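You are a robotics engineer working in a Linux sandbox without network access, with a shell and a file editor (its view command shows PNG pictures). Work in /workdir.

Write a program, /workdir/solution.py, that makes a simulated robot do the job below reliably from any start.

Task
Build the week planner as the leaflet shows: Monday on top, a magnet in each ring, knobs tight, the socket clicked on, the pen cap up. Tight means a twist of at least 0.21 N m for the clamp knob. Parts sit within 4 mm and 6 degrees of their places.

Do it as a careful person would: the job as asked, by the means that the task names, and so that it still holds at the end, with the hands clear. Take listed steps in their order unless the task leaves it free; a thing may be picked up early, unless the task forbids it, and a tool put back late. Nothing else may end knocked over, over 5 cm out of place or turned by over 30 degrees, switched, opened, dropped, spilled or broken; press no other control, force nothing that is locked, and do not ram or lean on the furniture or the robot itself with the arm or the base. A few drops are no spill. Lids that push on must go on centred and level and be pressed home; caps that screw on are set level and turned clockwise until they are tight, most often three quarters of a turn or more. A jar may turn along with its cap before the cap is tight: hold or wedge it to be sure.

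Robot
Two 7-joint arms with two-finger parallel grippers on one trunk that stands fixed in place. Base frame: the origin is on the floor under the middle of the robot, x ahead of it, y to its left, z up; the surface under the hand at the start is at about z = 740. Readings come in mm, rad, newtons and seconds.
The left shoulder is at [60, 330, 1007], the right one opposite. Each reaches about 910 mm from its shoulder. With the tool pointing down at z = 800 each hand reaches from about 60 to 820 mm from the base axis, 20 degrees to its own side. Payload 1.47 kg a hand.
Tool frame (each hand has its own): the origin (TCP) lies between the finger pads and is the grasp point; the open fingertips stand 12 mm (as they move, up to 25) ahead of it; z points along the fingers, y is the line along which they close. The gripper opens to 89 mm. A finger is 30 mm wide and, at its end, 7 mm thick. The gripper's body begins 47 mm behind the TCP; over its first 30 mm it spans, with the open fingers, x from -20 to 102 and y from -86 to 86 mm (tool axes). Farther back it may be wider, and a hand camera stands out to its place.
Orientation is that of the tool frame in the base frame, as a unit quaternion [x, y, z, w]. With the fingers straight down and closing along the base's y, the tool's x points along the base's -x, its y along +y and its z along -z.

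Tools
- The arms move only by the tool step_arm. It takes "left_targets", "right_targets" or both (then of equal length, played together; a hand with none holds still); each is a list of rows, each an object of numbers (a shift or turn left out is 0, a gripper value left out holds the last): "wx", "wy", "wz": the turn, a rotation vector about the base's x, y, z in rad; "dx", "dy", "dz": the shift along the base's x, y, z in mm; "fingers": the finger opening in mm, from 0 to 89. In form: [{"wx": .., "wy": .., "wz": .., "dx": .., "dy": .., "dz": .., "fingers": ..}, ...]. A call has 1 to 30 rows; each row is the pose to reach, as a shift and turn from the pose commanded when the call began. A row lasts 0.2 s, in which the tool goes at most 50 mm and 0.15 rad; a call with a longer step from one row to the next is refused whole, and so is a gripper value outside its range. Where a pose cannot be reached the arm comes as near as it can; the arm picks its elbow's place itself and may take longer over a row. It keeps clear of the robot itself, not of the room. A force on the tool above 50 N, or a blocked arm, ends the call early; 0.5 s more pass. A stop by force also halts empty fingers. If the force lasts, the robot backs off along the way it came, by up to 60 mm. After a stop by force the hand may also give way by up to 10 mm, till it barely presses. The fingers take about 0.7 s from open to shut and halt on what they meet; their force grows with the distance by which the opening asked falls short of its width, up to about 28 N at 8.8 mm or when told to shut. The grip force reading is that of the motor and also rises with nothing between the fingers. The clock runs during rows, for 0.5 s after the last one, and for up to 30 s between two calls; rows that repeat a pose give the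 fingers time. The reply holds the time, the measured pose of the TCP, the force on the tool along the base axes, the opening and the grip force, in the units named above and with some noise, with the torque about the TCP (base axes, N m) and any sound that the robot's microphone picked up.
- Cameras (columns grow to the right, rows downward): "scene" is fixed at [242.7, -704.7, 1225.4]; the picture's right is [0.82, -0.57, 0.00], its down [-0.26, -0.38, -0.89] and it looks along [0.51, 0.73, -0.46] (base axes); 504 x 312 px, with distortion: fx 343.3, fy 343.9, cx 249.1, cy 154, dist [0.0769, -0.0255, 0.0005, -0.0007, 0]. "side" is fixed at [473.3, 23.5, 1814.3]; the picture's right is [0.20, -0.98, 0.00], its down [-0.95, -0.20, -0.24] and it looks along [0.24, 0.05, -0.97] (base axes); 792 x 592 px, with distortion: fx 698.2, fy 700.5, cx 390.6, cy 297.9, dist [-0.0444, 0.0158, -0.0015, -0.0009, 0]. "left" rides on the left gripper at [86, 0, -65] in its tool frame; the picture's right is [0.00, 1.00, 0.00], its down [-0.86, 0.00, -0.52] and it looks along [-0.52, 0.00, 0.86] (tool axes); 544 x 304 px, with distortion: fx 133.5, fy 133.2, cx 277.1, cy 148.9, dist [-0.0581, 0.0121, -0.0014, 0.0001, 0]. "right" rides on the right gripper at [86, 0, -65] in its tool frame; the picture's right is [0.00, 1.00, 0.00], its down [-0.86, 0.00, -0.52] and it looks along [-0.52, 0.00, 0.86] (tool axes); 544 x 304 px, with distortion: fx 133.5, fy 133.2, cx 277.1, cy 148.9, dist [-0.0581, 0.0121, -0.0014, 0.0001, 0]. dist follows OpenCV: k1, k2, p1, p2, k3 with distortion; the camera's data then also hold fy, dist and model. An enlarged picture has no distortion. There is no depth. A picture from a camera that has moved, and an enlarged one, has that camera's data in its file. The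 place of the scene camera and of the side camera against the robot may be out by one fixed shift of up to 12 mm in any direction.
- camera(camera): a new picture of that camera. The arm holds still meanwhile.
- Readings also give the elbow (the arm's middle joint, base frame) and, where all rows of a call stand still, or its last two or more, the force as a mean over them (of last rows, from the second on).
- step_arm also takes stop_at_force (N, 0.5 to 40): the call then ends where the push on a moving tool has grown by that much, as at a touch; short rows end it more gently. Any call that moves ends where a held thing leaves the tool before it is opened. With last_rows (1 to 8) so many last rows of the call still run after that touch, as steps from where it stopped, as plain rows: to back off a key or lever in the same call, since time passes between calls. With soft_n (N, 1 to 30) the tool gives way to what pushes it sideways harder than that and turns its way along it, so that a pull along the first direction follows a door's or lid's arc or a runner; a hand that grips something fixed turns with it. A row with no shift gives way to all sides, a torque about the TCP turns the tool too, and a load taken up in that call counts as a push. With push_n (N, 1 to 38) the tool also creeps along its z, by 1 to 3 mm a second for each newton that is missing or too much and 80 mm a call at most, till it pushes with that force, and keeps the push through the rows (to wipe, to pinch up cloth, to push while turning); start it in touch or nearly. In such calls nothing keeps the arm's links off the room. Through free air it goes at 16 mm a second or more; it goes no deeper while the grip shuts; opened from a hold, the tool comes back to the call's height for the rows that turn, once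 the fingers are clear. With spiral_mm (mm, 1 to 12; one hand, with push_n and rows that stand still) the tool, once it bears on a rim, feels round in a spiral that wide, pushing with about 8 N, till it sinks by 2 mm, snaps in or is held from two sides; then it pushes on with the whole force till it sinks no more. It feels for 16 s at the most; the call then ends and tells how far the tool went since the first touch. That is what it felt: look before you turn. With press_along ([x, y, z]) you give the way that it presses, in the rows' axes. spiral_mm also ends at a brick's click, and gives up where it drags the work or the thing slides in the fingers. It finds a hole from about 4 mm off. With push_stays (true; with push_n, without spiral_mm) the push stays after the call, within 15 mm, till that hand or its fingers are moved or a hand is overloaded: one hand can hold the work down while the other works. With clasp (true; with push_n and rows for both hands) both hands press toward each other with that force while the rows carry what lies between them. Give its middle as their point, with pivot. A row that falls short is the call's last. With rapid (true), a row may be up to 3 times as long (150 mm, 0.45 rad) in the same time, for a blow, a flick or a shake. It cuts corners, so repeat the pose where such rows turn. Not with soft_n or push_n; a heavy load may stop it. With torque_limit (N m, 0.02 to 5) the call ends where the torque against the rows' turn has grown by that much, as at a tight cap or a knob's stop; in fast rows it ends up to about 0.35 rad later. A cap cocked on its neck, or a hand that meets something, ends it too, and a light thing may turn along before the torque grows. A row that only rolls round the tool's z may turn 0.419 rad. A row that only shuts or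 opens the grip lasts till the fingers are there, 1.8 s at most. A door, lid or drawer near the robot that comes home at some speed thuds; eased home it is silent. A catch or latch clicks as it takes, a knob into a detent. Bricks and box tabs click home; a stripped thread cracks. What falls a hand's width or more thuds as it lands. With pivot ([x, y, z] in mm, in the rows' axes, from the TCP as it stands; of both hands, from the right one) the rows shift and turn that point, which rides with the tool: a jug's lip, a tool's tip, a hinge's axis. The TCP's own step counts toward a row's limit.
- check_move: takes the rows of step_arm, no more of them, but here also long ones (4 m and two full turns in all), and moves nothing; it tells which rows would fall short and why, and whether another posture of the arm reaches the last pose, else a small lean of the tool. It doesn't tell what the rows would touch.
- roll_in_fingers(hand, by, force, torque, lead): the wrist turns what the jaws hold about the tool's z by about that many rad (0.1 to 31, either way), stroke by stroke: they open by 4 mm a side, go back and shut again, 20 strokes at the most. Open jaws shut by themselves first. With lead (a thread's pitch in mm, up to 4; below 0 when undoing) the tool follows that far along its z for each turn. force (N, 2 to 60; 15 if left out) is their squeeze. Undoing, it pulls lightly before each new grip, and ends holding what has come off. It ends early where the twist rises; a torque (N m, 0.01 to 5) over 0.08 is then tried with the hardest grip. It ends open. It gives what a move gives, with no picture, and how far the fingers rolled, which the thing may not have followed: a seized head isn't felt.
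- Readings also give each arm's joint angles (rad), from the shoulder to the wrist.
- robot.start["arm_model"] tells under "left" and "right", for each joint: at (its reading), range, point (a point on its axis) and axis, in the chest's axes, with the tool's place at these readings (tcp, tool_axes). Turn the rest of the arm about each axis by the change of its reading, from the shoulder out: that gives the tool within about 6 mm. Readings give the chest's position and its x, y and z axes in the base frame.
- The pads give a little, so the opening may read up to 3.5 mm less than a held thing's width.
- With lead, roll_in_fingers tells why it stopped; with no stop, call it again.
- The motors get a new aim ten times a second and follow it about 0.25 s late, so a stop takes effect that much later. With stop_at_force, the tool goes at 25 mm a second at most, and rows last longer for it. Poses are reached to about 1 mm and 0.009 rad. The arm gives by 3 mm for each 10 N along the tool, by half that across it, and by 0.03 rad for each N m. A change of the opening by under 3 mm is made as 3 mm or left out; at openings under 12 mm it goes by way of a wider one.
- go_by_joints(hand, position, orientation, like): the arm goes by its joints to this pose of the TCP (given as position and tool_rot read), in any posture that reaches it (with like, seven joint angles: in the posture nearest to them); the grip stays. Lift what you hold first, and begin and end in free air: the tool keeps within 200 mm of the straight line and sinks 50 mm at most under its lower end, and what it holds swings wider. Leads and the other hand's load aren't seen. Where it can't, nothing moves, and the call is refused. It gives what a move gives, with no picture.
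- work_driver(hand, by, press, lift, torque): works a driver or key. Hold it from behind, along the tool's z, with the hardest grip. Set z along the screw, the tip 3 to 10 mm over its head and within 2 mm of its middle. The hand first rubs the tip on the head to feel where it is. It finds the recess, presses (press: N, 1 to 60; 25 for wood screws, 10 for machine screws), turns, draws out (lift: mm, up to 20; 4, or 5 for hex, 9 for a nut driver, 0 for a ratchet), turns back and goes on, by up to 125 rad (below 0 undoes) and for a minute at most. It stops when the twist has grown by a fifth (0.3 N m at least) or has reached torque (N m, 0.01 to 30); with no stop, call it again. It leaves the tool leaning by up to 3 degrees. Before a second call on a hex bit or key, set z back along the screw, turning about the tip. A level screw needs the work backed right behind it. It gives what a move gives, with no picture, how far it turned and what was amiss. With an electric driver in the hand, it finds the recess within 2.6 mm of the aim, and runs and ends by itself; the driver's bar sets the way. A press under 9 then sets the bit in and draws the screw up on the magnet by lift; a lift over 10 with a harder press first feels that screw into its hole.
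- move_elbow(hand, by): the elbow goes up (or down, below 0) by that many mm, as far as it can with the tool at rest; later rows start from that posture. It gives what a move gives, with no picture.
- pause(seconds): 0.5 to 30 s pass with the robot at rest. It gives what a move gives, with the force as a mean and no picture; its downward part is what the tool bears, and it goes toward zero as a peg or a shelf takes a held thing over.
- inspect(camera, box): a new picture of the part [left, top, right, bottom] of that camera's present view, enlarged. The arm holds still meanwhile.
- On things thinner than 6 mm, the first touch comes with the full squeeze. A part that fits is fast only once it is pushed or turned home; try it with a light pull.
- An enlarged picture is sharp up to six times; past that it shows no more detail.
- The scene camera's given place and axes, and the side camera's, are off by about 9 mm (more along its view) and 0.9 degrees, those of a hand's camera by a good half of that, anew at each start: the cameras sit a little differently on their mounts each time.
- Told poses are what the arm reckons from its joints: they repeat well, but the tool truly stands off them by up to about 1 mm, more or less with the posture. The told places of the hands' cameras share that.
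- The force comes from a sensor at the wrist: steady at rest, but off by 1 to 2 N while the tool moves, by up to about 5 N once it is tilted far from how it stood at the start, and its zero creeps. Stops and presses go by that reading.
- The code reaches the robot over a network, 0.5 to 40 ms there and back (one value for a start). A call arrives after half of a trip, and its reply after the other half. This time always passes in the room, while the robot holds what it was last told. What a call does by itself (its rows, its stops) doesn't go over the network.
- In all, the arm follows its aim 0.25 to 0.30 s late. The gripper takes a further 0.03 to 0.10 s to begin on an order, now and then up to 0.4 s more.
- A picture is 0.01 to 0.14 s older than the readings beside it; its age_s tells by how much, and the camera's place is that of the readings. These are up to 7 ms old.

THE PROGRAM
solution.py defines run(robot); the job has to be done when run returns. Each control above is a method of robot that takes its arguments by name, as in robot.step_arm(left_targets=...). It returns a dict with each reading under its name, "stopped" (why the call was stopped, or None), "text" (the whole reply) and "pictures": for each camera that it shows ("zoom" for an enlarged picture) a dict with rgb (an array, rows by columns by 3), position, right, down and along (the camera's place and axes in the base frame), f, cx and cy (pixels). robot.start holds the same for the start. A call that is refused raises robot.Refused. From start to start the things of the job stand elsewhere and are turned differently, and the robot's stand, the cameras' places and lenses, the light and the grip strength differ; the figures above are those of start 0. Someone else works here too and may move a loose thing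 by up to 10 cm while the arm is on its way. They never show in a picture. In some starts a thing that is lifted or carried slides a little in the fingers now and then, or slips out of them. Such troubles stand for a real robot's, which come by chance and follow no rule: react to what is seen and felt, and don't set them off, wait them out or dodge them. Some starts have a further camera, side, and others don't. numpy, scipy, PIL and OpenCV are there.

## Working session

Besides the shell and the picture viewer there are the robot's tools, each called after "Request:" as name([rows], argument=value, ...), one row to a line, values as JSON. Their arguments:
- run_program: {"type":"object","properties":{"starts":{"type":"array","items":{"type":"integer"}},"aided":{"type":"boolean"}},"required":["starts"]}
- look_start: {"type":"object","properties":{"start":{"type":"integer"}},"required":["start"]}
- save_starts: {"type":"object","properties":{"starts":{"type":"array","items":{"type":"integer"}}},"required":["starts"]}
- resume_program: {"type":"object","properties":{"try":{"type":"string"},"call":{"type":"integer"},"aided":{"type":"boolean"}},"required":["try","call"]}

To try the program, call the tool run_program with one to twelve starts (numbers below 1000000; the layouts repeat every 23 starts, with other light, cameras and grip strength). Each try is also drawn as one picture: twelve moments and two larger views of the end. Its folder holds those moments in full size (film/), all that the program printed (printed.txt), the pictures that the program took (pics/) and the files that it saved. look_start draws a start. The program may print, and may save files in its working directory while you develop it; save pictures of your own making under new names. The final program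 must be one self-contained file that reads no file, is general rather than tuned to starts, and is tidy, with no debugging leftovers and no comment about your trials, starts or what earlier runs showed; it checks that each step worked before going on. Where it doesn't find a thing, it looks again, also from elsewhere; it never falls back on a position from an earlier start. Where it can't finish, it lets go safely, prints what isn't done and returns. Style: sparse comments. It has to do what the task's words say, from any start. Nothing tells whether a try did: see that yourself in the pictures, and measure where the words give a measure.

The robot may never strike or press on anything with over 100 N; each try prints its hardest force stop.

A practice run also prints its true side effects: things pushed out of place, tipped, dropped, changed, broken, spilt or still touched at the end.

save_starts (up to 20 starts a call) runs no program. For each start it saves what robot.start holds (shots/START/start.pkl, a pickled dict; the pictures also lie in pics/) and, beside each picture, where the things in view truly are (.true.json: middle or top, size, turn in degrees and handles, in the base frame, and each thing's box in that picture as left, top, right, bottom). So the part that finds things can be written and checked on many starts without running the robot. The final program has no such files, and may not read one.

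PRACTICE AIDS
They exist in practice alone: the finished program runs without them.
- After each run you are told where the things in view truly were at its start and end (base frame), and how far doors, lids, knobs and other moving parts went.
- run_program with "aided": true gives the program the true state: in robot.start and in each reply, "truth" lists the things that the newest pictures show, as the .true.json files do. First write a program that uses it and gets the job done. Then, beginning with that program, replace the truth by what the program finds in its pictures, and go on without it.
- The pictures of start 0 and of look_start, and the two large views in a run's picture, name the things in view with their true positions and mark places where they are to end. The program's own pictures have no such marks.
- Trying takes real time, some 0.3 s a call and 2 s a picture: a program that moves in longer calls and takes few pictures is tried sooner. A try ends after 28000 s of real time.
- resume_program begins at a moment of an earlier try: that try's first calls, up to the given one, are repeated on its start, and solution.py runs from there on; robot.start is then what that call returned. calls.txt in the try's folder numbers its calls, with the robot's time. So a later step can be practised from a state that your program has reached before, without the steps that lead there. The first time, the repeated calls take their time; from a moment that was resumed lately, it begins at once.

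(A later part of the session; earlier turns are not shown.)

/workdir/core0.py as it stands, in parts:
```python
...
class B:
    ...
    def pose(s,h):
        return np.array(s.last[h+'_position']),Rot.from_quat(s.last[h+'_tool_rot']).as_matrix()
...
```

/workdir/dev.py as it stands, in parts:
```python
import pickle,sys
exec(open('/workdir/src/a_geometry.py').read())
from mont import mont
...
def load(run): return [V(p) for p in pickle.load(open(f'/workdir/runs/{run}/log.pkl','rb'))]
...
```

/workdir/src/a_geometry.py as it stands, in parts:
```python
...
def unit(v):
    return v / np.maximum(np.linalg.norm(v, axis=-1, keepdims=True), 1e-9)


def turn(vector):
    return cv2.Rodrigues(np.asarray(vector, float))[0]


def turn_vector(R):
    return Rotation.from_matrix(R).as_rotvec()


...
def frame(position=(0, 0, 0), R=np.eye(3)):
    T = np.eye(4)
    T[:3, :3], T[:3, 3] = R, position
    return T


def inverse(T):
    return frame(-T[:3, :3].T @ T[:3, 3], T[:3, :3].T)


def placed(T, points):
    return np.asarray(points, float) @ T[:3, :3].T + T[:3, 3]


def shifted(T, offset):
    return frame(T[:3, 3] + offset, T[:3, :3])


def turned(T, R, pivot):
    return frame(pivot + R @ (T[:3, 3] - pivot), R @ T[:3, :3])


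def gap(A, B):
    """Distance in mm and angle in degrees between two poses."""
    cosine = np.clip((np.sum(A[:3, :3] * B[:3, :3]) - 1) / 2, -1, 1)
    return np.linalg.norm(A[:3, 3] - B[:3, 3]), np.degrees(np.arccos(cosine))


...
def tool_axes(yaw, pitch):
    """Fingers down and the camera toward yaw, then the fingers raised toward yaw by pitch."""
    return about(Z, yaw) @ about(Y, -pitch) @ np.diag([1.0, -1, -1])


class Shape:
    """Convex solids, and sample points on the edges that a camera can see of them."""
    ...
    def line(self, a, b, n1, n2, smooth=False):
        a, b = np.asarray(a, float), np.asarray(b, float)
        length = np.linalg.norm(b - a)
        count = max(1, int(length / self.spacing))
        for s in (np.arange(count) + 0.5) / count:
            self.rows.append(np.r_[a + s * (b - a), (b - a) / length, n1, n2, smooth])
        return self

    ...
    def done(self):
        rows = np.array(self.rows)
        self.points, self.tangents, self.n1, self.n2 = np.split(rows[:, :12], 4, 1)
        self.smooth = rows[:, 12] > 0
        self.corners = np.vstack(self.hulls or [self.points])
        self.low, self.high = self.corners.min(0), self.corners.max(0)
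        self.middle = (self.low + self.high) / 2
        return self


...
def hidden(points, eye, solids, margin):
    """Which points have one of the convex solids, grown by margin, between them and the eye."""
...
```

View /workdir/tmp/m.png

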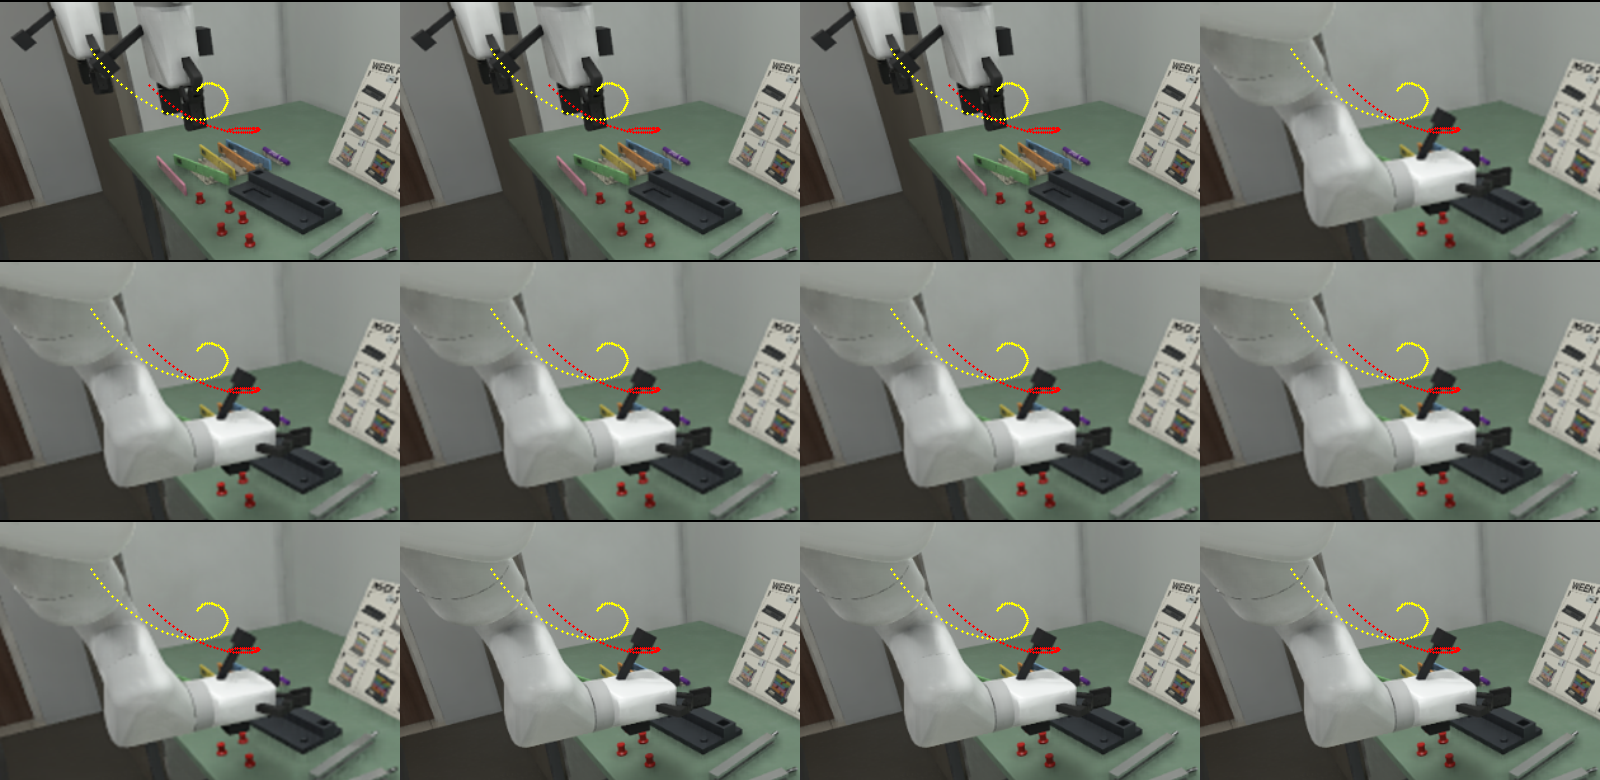

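```bash
cd /workdir
cat >> src/a_geometry.py <<'E'


class Boxes:
    """Oriented boxes: centres, axes as columns, half sizes."""

    def __init__(self, centres, axes, halves):
        self.centres, self.axes, self.halves = centres, axes, halves

    @staticmethod
    def spanning(limits):
        limits = np.array(limits, float).reshape(-1, 3, 2)
        return Boxes(limits.mean(2), np.tile(np.eye(3), (len(limits), 1, 1)), np.ptp(limits, axis=2) / 2)

    @staticmethod
    def join(groups):
        groups = [Boxes.spanning([])] + list(groups)
        return Boxes(*(np.concatenate([getattr(g, k) for g in groups]) for k in ('centres', 'axes', 'halves')))

    def at(self, T):
        return Boxes(placed(T, self.centres), T[:3, :3] @ self.axes, self.halves)

    def local(self, points):
        return (points[None] - self.centres[:, None]) @ self.axes

    def distances(self, points):
        """From each box (rows) to each point (columns)."""
        return np.linalg.norm(np.maximum(np.abs(self.local(points)) - self.halves[:, None], 0), axis=2)

    def clearance(self, other, enough=30.0):
        """Smallest gap between the two sets by separating axes; below zero where they overlap."""
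        near = other.distances(self.centres) - np.linalg.norm(self.halves, axis=1) < enough
        j, i = np.nonzero(near)
        if not len(i):
            return enough
        A, B = self.axes[i].transpose(0, 2, 1), other.axes[j].transpose(0, 2, 1)
        axes = unit(np.concatenate([A, B, np.cross(A[:, :, None], B[:, None]).reshape(-1, 9, 3)], 1))
        apart = np.abs(axes @ (self.centres[i] - other.centres[j])[..., None])
        extent = (np.abs(axes @ self.axes[i]) @ self.halves[i][..., None]
                  + np.abs(axes @ other.axes[j]) @ other.halves[j][..., None])
        gaps = np.where(np.abs(axes).sum(2) > 0.5, (apart - extent)[..., 0], -np.inf)
        return min(enough, gaps.max(1).min())

    def hide(self, points, eye, margin):
        start, size = self.local(points), self.halves[:, None] + margin
        ray = self.local(eye[None]) - start
        ray = np.where(np.abs(ray) < 1e-9, 1e-9, ray)
        a, b = (-size - start) / ray, (size - start) / ray
        return (np.maximum(np.minimum(a, b).max(2), 0) < np.minimum(np.maximum(a, b).min(2), 1)).any(0)
E
python3 - <<'E'
s=open('/workdir/src/a_geometry.py').read()
s=s.replace("""        self.middle = (self.low + self.high) / 2
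""","""        self.middle = (self.low + self.high) / 2
        self.boxes = Boxes.spanning([np.c_[hull.min(0), hull.max(0)] for hull in self.hulls])
""")
open('/workdir/src/a_geometry.py','w').write(s)
E
cat > src/c_vision.py <<'E'


# ---------------------------------------------------------------- pictures

class View:
    """An undistorted picture, with the camera's pose and the boxes that stand in its way."""

    def __init__(self, picture, pose, blockers=None):
        self.rgb, self.pose, self.blockers = picture['rgb'], pose, blockers
        self.f, self.centre = picture['f'], np.array([picture['cx'], picture['cy']])
        self.size = np.array(self.rgb.shape[1::-1])
        self.image = cv2.GaussianBlur(self.rgb.astype(np.float32), (0, 0), 0.6)
        self.white = np.ones(3)
        self.tones = {}

    @property
    def eye(self):
        return self.pose[:3, 3]

    def project(self, points):
        local = (points - self.eye) @ self.pose[:3, :3]
        return local[..., :2] / np.maximum(local[..., 2:], 1e-3) * self.f + self.centre

    def rays(self, pixels):
        flat = (np.asarray(pixels, float) - self.centre) / self.f
        return np.concatenate([flat, np.ones_like(flat[..., :1])], -1) @ self.pose[:3, :3].T

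    def on_level(self, pixels, z):
        rays = self.rays(pixels)
        return self.eye + rays * (z - self.eye[2]) / np.minimum(rays[..., 2:], -1e-3)

    def inside(self, pixels, border=3):
        return np.all((pixels >= border) & (pixels < self.size - border), -1)

    def tone(self, colour):
        """How well each pixel matches the named colour, from 0 to 1."""
        if colour not in self.tones:
            self.tones[colour] = colour_match(self.image / self.white, colour)
        return self.tones[colour]


def sample(image, pixels):
    pixels = pixels.astype(np.float32)
    return cv2.remap(image, pixels[..., 0], pixels[..., 1], cv2.INTER_LINEAR, borderMode=cv2.BORDER_REPLICATE)


class Trace:
    """The edges that a view should show of a shape, and the edges that it does show across them."""

    def __init__(self, shape, T, view, colour, axes, pivot, sigma, reach=None):
        eye = placed(inverse(T), view.eye)
        sight = unit(eye - shape.points)
        a, b = np.sum(sight * shape.n1, 1), np.sum(sight * shape.n2, 1)
        outline = (a > 0) != (b > 0)
        points = placed(T, shape.points)
        index = np.nonzero(np.where(shape.smooth, outline, np.maximum(a, b) > 0.03)
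                           & view.inside(view.project(points)))[0]
        index = index[~hidden(shape.points[index], eye, shape.solids, -0.25)]
        if view.blockers is not None and len(view.blockers.centres) and len(index):
            index = index[~view.blockers.hide(points[index], view.eye, 0.3)]
        index = index[::1 + len(index) // 450]
        self.count = len(index)
        if not self.count:
            return
        points, R = points[index], T[:3, :3]
        self.pixels = pixels = view.project(points)
        along = view.project(points + 0.1 * shape.tangents[index] @ R.T) - pixels
        self.weight = np.minimum(np.linalg.norm(along, axis=1) * 10 * shape.spacing / 2.5, 1)
        along = unit(along)
        across = np.c_[-along[:, 1], along[:, 0]]
        outward = view.project(points + 0.1 * (shape.n1 + shape.n2)[index] @ R.T) - pixels
        across *= np.where(np.sum(outward * across, 1) < 0, -1, 1)[:, None]
        motions = [np.broadcast_to(axis, points.shape) for axis in axes.T]
        motions += [np.cross(axis, points - pivot) * np.pi / 180 for axis in axes.T]
        self.rates = np.stack([np.sum((view.project(points + 0.01 * m) - pixels) * across, 1) * 100
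                               for m in motions], 1)
        if reach is None:
            reach = np.clip(3 * np.percentile(np.linalg.norm(self.rates * sigma, axis=1), 90), 4, 60)
        self.reach = reach = int(np.ceil(reach))
        steps = np.arange(-reach - 1, reach + 1.1, 0.5)
        grid = pixels[:, None] + steps[:, None] * across[:, None]
        profile = sum(sample(view.image, grid + k * along[:, None]) for k in (-1.5, 0, 1.5)) / 3
        level = np.linalg.norm(profile[:, 1:-1], axis=2)
        slope = np.linalg.norm(profile[:, 2:] - profile[:, :-2], axis=2) / (0.045 * level + 3)
        left, middle, right = slope[:, :-2], slope[:, 1:-1], slope[:, 2:]
        self.offsets = steps[2:-2] + 0.25 * (left - right) / np.minimum(left - 2 * middle + right, -1e-6)
        self.peaks = ((middle >= left) & (middle > right)) * middle ** 2 / (middle ** 2 + 1.0)
        self.outline = outline[index]
        if colour:
            grid = grid[:, 2:-2]
            inner, outer = (sample(view.tone(colour), grid + k * across[:, None]) for k in (-2, 2))
            self.peaks *= np.where(self.outline[:, None], (0.15 + 0.85 * inner) * (1 - 0.5 * outer),
                                   0.15 + 0.55 * np.maximum(inner, outer))

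    def votes(self, moves, slack):
        spread = maximum_filter1d(self.peaks, 1 + 4 * int(slack), axis=1)
        spread = cv2.blur(spread, (1 + 2 * int(slack), 1)) * self.weight[:, None]
        column = np.clip(np.rint((moves @ self.rates.T + self.reach) * 2), 0, 4 * self.reach).astype(int)
        return spread[np.arange(self.count), column].sum(1)

    def match(self, move, slack):
        error = self.offsets - (self.rates @ move)[:, None]
        strength = self.peaks / (1 + (error / slack) ** 2) ** 2
        rows, best = np.arange(self.count), strength.argmax(1)
        return self.offsets[rows, best], strength[rows, best] * self.weight


class Fit:
    """The pose near a guess at which a shape's edges lie on the edges in the views.

    sigma tells how far the guess may be out: along the axes in mm, then about them in degrees.
    """

    def __init__(self, shape, guess, views, sigma, colour=None, axes=np.eye(3), pivot=None):
        self.sigma = sigma = np.maximum(np.array(sigma, float), 1e-3)
        self.pose, self.score, self.count, self.spread = guess, 0.0, 0, sigma
        pivot = placed(guess, shape.middle) if pivot is None else pivot
        total = np.zeros(6)
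        for reach, slacks in ((None, (2, 1.5, 1)), (5, (2, 1, 0.7)), (3, (0.7, 0.5, 0.5))):
            traces = [Trace(shape, self.pose, view, colour, axes, pivot, sigma, reach) for view in views]
            self.traces = traces = [trace for trace in traces if trace.count]
            self.count = sum(trace.weight.sum() for trace in traces)
            if self.count < 4:
                self.score = 0.0
                return
            starts = self.search() if reach is None else [np.zeros(6)]
            move = max((self.descend(start, total, slacks) for start in starts), key=lambda r: r[0])[1]
            self.pose = shifted(turned(self.pose, turn(axes @ np.radians(move[3:])), pivot), axes @ move[:3])
            pivot, total = pivot + axes @ move[:3], total + move
        self.score = sum(trace.match(move, 1.5)[1].sum() for trace in traces) / self.count

    def search(self):
        random = np.random.default_rng(0)
        moves = np.vstack([np.zeros(6), random.normal(size=(1500, 6)) * self.sigma * 1.2])
        slack = max(1, max(trace.reach for trace in self.traces) // 10)
        for scale in (0.3, 0.12, 0):
            votes = sum(trace.votes(moves, slack) for trace in self.traces) / self.count
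            best = moves[np.argsort(0.003 * np.sum((moves / self.sigma) ** 2, 1) - votes)[:12]]
            moves = np.vstack([best, np.repeat(best, 50, 0) + random.normal(size=(600, 6)) * self.sigma * scale])
            slack = max(1, slack // 2)
        return np.vstack([best[:3], np.zeros(6)])

    def descend(self, move, total, slacks):
        for slack in np.repeat(slacks, 2):
            H, g, support = np.diag(self.sigma ** -2.0), -total / self.sigma ** 2, 0
            for trace in self.traces:
                offsets, weights = trace.match(move, slack)
                H = H + 2 * trace.rates.T @ (trace.rates * weights[:, None])
                g = g + 2 * trace.rates.T @ (weights * offsets)
                support += weights.sum()
            move = np.linalg.solve(H, g)
        self.spread = np.sqrt(np.diag(np.linalg.inv(H)))
        return support / self.count - 0.003 * np.sum(((total + move) / self.sigma) ** 2), move
E
cat > src/d_arm.py <<'E'


# ---------------------------------------------------------------- the arms

class Trouble(Exception):
    """A step did not go as planned."""


def finger_advance(opening):
    return np.sqrt(55 ** 2 - (opening / 2 - 9) ** 2) - 42.04


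def fingertip(opening):
    return 11.5 + finger_advance(opening)


def gripper_boxes(opening):
    a, tip = opening / 2, fingertip(opening)
    finger = np.array([[(-16, 16), (a, a + 7), (tip - 42, tip)],
                       [(-8.5, 8.5), (a + 7, a + 14.5), (tip - 45, tip - 8)],
                       [(-14.5, 14.5), (min(a + 3, 14), a + 18), (-47, min(tip - 38, -36 if a > 25 else 0))],
                       [(-7, 7), (a + 14, a + 32), (-60, tip - 42)],
                       [(-7, 7), (a + 14, 57 + 0.34 * opening), (-85, tip - 54)]])
    body = [[(-24, 24), (-53, 53), (-80, -45)], [(-36, 36), (-53, 53), (-150, -80)],
            [(-59, -30), (-25, 25), (-120, -78)], [(70, 111), (-16, 16), (-100, -58)],
            [(36, 80), (-7, 7), (-125, -85)]]
    return Boxes.spanning(np.concatenate([finger, finger * [[1], [-1], [1]], body]))


def finger_outline(opening):
    """Edges of the two fingers that the hand's own camera sees against the table."""
    lines = [((15.91, 6.9, -2 if opening > 70 else 1), (15.91, 6.9, 7.5), X, Y),
             ((15.18, 2.6, 10.21), (15.18, 6.2, 10.21), X, Z), ((-10, 0, 10.54), (10, 0, 10.54), -Y, Z),
             ((-14.53, 0, -25), (-14.53, 0, 6), -Y, -X)]
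    if opening < 70:
        lines.append(((8.07, 13.79, -18), (8.07, 13.79, -4), X, Y))
    if opening < 30:
        lines.append(((5.51, 9, 2.82), (5.51, 12, 2.82), X, Z))
    shape, offset = Shape(1.0), np.array([0, opening / 2, finger_advance(opening)])
    for (a, b, n1, n2), mirror in itertools.product(lines, ([1, 1, 1], [1, -1, 1])):
        shape.line((a + offset) * mirror, (b + offset) * mirror, n1 * mirror, n2 * mirror)
    return shape.done()


def spin(axis, angles):
    """Rotation matrices about one axis, for an array of angles."""
    K, angles = np.cross(np.eye(3), axis), np.asarray(angles)[..., None, None]
    return np.eye(3) + np.sin(angles) * K + (1 - np.cos(angles)) * (K @ K)


class Chain:
    """Kinematics of one arm, kept as it stands with all joints at zero."""

    def __init__(self, model, chest):
        self.points, self.axes = placed(chest, model['point']), unit(np.array(model['axis'])) @ chest[:3, :3].T
        self.tool = chest @ frame(model['tcp'], Rotation.from_matrix(np.array(model['tool_axes']).T).as_matrix())
        self.tool, self.points, self.axes = (v[0] for v in self.forward(-np.array(model['at']))[:3])
        self.limits = np.array(model['range']) + [0.1, -0.1]
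        self.limits[5] = np.clip(self.limits[5], -1.45, 2.3)
        shoulder, elbow, wrist = self.points[[1, 3, 5]]
        flange = placed(self.tool, [0, 0, -150])
        self.balls = [(2, (shoulder + elbow) / 2, 70), (3, elbow, 70), (3, wrist - [-30, 0, 260], 65),
                      (4, wrist - [0, 0, 170], 62), (4, wrist - [0, 0, 85], 68), (4, wrist, 72),
                      (5, flange - [0, 0, 95], 62), (5, flange - [0, 0, 35], 50)]

    def forward(self, q):
        """For rows of joint angles: tool poses, joint points, joint axes and the links' motions."""
        q = np.atleast_2d(q)
        G, links = np.tile(np.eye(4), (len(q), 1, 1)), []
        for point, axis, angles in zip(self.points, self.axes, q.T):
            step = np.tile(np.eye(4), (len(q), 1, 1))
            step[:, :3, :3] = spin(axis, angles)
            step[:, :3, 3] = point - step[:, :3, :3] @ point
            G = G @ step
            links.append(G)
        links = np.stack(links, 1)
        points = np.einsum('njab,jb->nja', links[..., :3, :3], self.points) + links[..., :3, 3]
        return G @ self.tool, points, np.einsum('njab,jb->nja', links[..., :3, :3], self.axes), links

    def jacobians(self, q):
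        T, points, axes, _ = self.forward(q)
        return T, np.concatenate([np.cross(axes, T[:, None, :3, 3] - points) / 300, axes], 2).transpose(0, 2, 1)

    def agility(self, q):
        return np.linalg.svd(self.jacobians(q)[1], compute_uv=False)[:, -1]

    def spheres(self, links):
        centres = [links[:, i, :3, :3] @ centre + links[:, i, :3, 3] for i, centre, _ in self.balls]
        return np.stack(centres, 1), np.array([radius for _, _, radius in self.balls])

    def postures(self, T):
        """All postures that give this tool pose, in closed form over a range of the last joint."""
        signs = np.sign(self.axes @ (Y + Z))
        shoulder, elbow, wrist = self.points[[1, 3, 5]]
        last = np.linspace(*self.limits[6], 120)
        G = T @ inverse(self.tool)
        R6 = G[:3, :3] @ spin(self.axes[6], -last)
        span = placed(G, self.points[6]) + R6 @ (wrist - self.points[6]) - shoulder
        upper, fore = elbow - shoulder, wrist - elbow
        a, b = np.linalg.norm(upper), np.linalg.norm(fore)
        bend = (np.sum(span ** 2, 1) - a * a - b * b) / (2 * a * b)
        q4 = np.arccos(np.clip(bend, -1, 1)) + np.arctan2(upper[0], upper[2]) - np.arctan2(fore[0], fore[2])
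        R4 = spin(Y, q4)
        u, u0, hinge = unit(span), unit(upper + R4 @ fore), R6[:, :, 1]
        lead, tilt = np.sum(R4[:, :, 2] * u0, 1), np.sum(hinge * u, 1)
        m0, e = unit(R4[:, :, 2] - lead[:, None] * u0), unit(hinge - tilt[:, None] * u)
        swivel = -lead * tilt / np.sqrt(np.maximum((1 - lead ** 2) * (1 - tilt ** 2), 1e-12))
        found = []
        for side, fold in itertools.product((1, -1), repeat=2):
            m = swivel[:, None] * e + side * np.sqrt(np.maximum(1 - swivel ** 2, 0))[:, None] * np.cross(u, e)
            R3 = np.stack([u, m, np.cross(u, m)], 2) @ np.stack([u0, m0, np.cross(u0, m0)], 1)
            M = (R3 @ R4).transpose(0, 2, 1) @ R6
            q = np.c_[np.arctan2(fold * R3[:, 1, 2], fold * R3[:, 0, 2]), fold * np.arccos(np.clip(R3[:, 2, 2], -1, 1)),
                      np.arctan2(fold * R3[:, 2, 1], -fold * R3[:, 2, 0]), q4, np.arctan2(-M[:, 0, 1], M[:, 1, 1]),
                      np.arctan2(-M[:, 2, 0], M[:, 2, 2]), last * signs[6]] * signs
            q[:, 5] = (q[:, 5] + 2) % (2 * np.pi) - 2
            found.append(q[(np.abs(bend) < 1) & (np.abs(swivel) < 1) & (self.margins(q) > 0)])
        return np.vstack(found)

    def margins(self, q):
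        return np.minimum(q - self.limits[:, 0], self.limits[:, 1] - q).min(-1)

    def follow(self, q, poses):
        """Where rows of postures get to when the tool runs through the poses; and whether they manage."""
        q, good, trail = np.array(q), np.ones(len(q), bool), []
        for goal in poses:
            for _ in range(3):
                T, J = self.jacobians(q)
                error = np.c_[(goal[:3, 3] - T[:, :3, 3]) / 300,
                              turn_vector(goal[:3, :3] @ T[:, :3, :3].transpose(0, 2, 1))]
                Jt = J.transpose(0, 2, 1)
                q = q + (Jt @ np.linalg.solve(J @ Jt + 2e-4 * np.eye(6), error[..., None]))[..., 0]
            good &= (np.linalg.norm(error, axis=1) < 0.004) & (self.margins(q) > -0.03)
            trail.append(q)
        return np.stack(trail, 1), good

    def discomfort(self, q):
        elbow = self.forward(q)[1][:, 3] - self.points[1]
        inward = -elbow[:, 1] * np.sign(self.points[1, 1])
        return (0.25 / (self.agility(q) + 0.01) + 0.15 / (self.margins(q).clip(0) + 0.08)
                + (np.maximum(120 - elbow[:, 2], 0) / 120) ** 2 + (np.maximum(inward - 60, 0) / 110) ** 2
                + 0.3 * np.maximum(np.abs(q[:, 0]) - 1.2, 0) + 0.3 * np.maximum(np.abs(q[:, 2]) - 1.5, 0))


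def between(A, B, step=25.0, degrees=6.0):
    """Evenly spaced poses on the straight way from A, ending with B."""
    shift, twist = B[:3, 3] - A[:3, 3], turn_vector(B[:3, :3] @ A[:3, :3].T)
    count = int(np.ceil(max(np.linalg.norm(shift) / step, np.degrees(np.linalg.norm(twist)) / degrees, 1e-6)))
    return [frame(A[:3, 3] + s * shift, turn(s * twist) @ A[:3, :3]) for s in np.arange(1, count + 1) / count]
E
cat > t2.py <<'E'
import pickle,time
for f in ('a_geometry','c_vision','d_arm'): exec(open(f'src/{f}.py').read())
np.set_printoptions(suppress=True,linewidth=200,precision=2)
s=pickle.load(open('shots/0/start.pkl','rb'))
for h in ('left','right'):
    c=Chain(s['arm_model'][h],frame(s['chest position'],np.array(s['chest axes']).T))
    print(c.forward(np.array(s[h+'_joint angles']))[0][0,:3,3],s[h+'_position'])
    for p,yaw,pitch in (([650,0,1000],0,0),([650,100,860],0,90),([630,0,795],0,75),([600,-100,800],0,60),([660,30,800],-90,20),([660,30,950],90,30),([905,-340,760],0,42)):
        T=frame(p,tool_axes(yaw,pitch)); t=time.time(); q=c.postures(T)
        if len(q)==0: print(h,p,'none'); continue
        F=c.forward(q)[0]; d=c.discomfort(q); i=d.argmin(); print(h,p,yaw,pitch,len(q),max(gap(f,T)[0] for f in F).round(2),q[i],d[i].round(2),c.agility(q[i]),c.forward(q[i])[1][0,3].round(),round(time.time()-t,3))
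E
python3 t2.py
```

```text
[ 399.14  233.53 1037.88] [399.1, 233.9, 1038.1]
left [650, 0, 1000] 0 0 33 0.14 [ 0.49  0.92  0.05  0.58 -0.04  1.65  0.52] 4.26 [0.06] [ 291.  202. 1144.] 0.003
left [650, 100, 860] 0 90 151 0.12 [ 0.02  0.66  0.54  2.21 -2.7   1.4   2.71] 0.97 [0.47] [ 275.  299. 1210.] 0.005
left [630, 0, 795] 0 75 267 0.13 [ 0.06  0.89  0.72  1.99 -2.5   1.28  2.46] 0.77 [0.5] [ 310.  280. 1161.] 0.007
left [600, -100, 800] 0 60 180 0.13 [ 0.09  1.05  0.96  1.76 -2.22  1.24  2.11] 0.72 [0.46] [ 324.  262. 1126.] 0.006
left [660, 30, 800] -90 20 49 0.14 [ 0.22  0.8   0.22  1.44  0.24  0.8  -1.37] 0.92 [0.3] [ 298.  266. 1174.] 0.003
left [660, 30, 950] none
left [905, -340, 760] none
[ 459.77  -50.33 1034.1 ] [460.0, -50.7, 1034.5]
right [650, 0, 1000] 0 0 33 0.2 [ 0.49  0.92  0.05  0.58 -0.04  1.65  0.52] 4.22 [0.06] [ 291. -202. 1144.] 0.003
right [650, 100, 860] 0 90 142 0.18 [ 0.22  1.08  0.8   1.71 -2.64  1.53  2.31] 1.03 [0.47] [ 321. -232. 1112.] 0.005
right [630, 0, 795] 0 75 267 0.17 [ 0.06  0.89  0.71  1.99 -2.5   1.28  2.46] 0.77 [0.5] [ 310. -280. 1161.] 0.007
right [600, -100, 800] 0 60 260 0.17 [-0.53  0.87  1.08  2.26 -2.47  1.1   2.21] 0.82 [0.44] [ 290. -412. 1177.] 0.007
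right [660, 30, 800] none
right [660, 30, 950] 90 30 54 0.2 [ 0.23  0.68  0.26  1.27  0.37  1.02 -1.32] 1.04 [0.26] [ 275. -265. 1202.] 0.003
right [905, -340, 760] 0 42 41 0.23 [-0.02  1.34  0.01  0.83  0.    0.24 -0.02] 2.33 [0.17] [ 357. -335. 1022.] 0.003
```

```bash
cd /workdir && ls && wc -l src/* *.py
```

```text
core0.py
core1.py
dev.py
fitbase.py
fitbase2.py
fitfinger.py
kin.py
mont.py
pics
runs
shots
solution.py
src
start0
t1.py
t2.py
tmp
  180 src/a_geometry.py
  153 src/c_vision.py
  149 src/d_arm.py
   38 core0.py
   34 core1.py
   68 dev.py
   22 fitbase.py
   18 fitbase2.py
   61 fitfinger.py
   28 kin.py
   14 mont.py
   78 solution.py
   36 t1.py
   11 t2.py
  890 total
```

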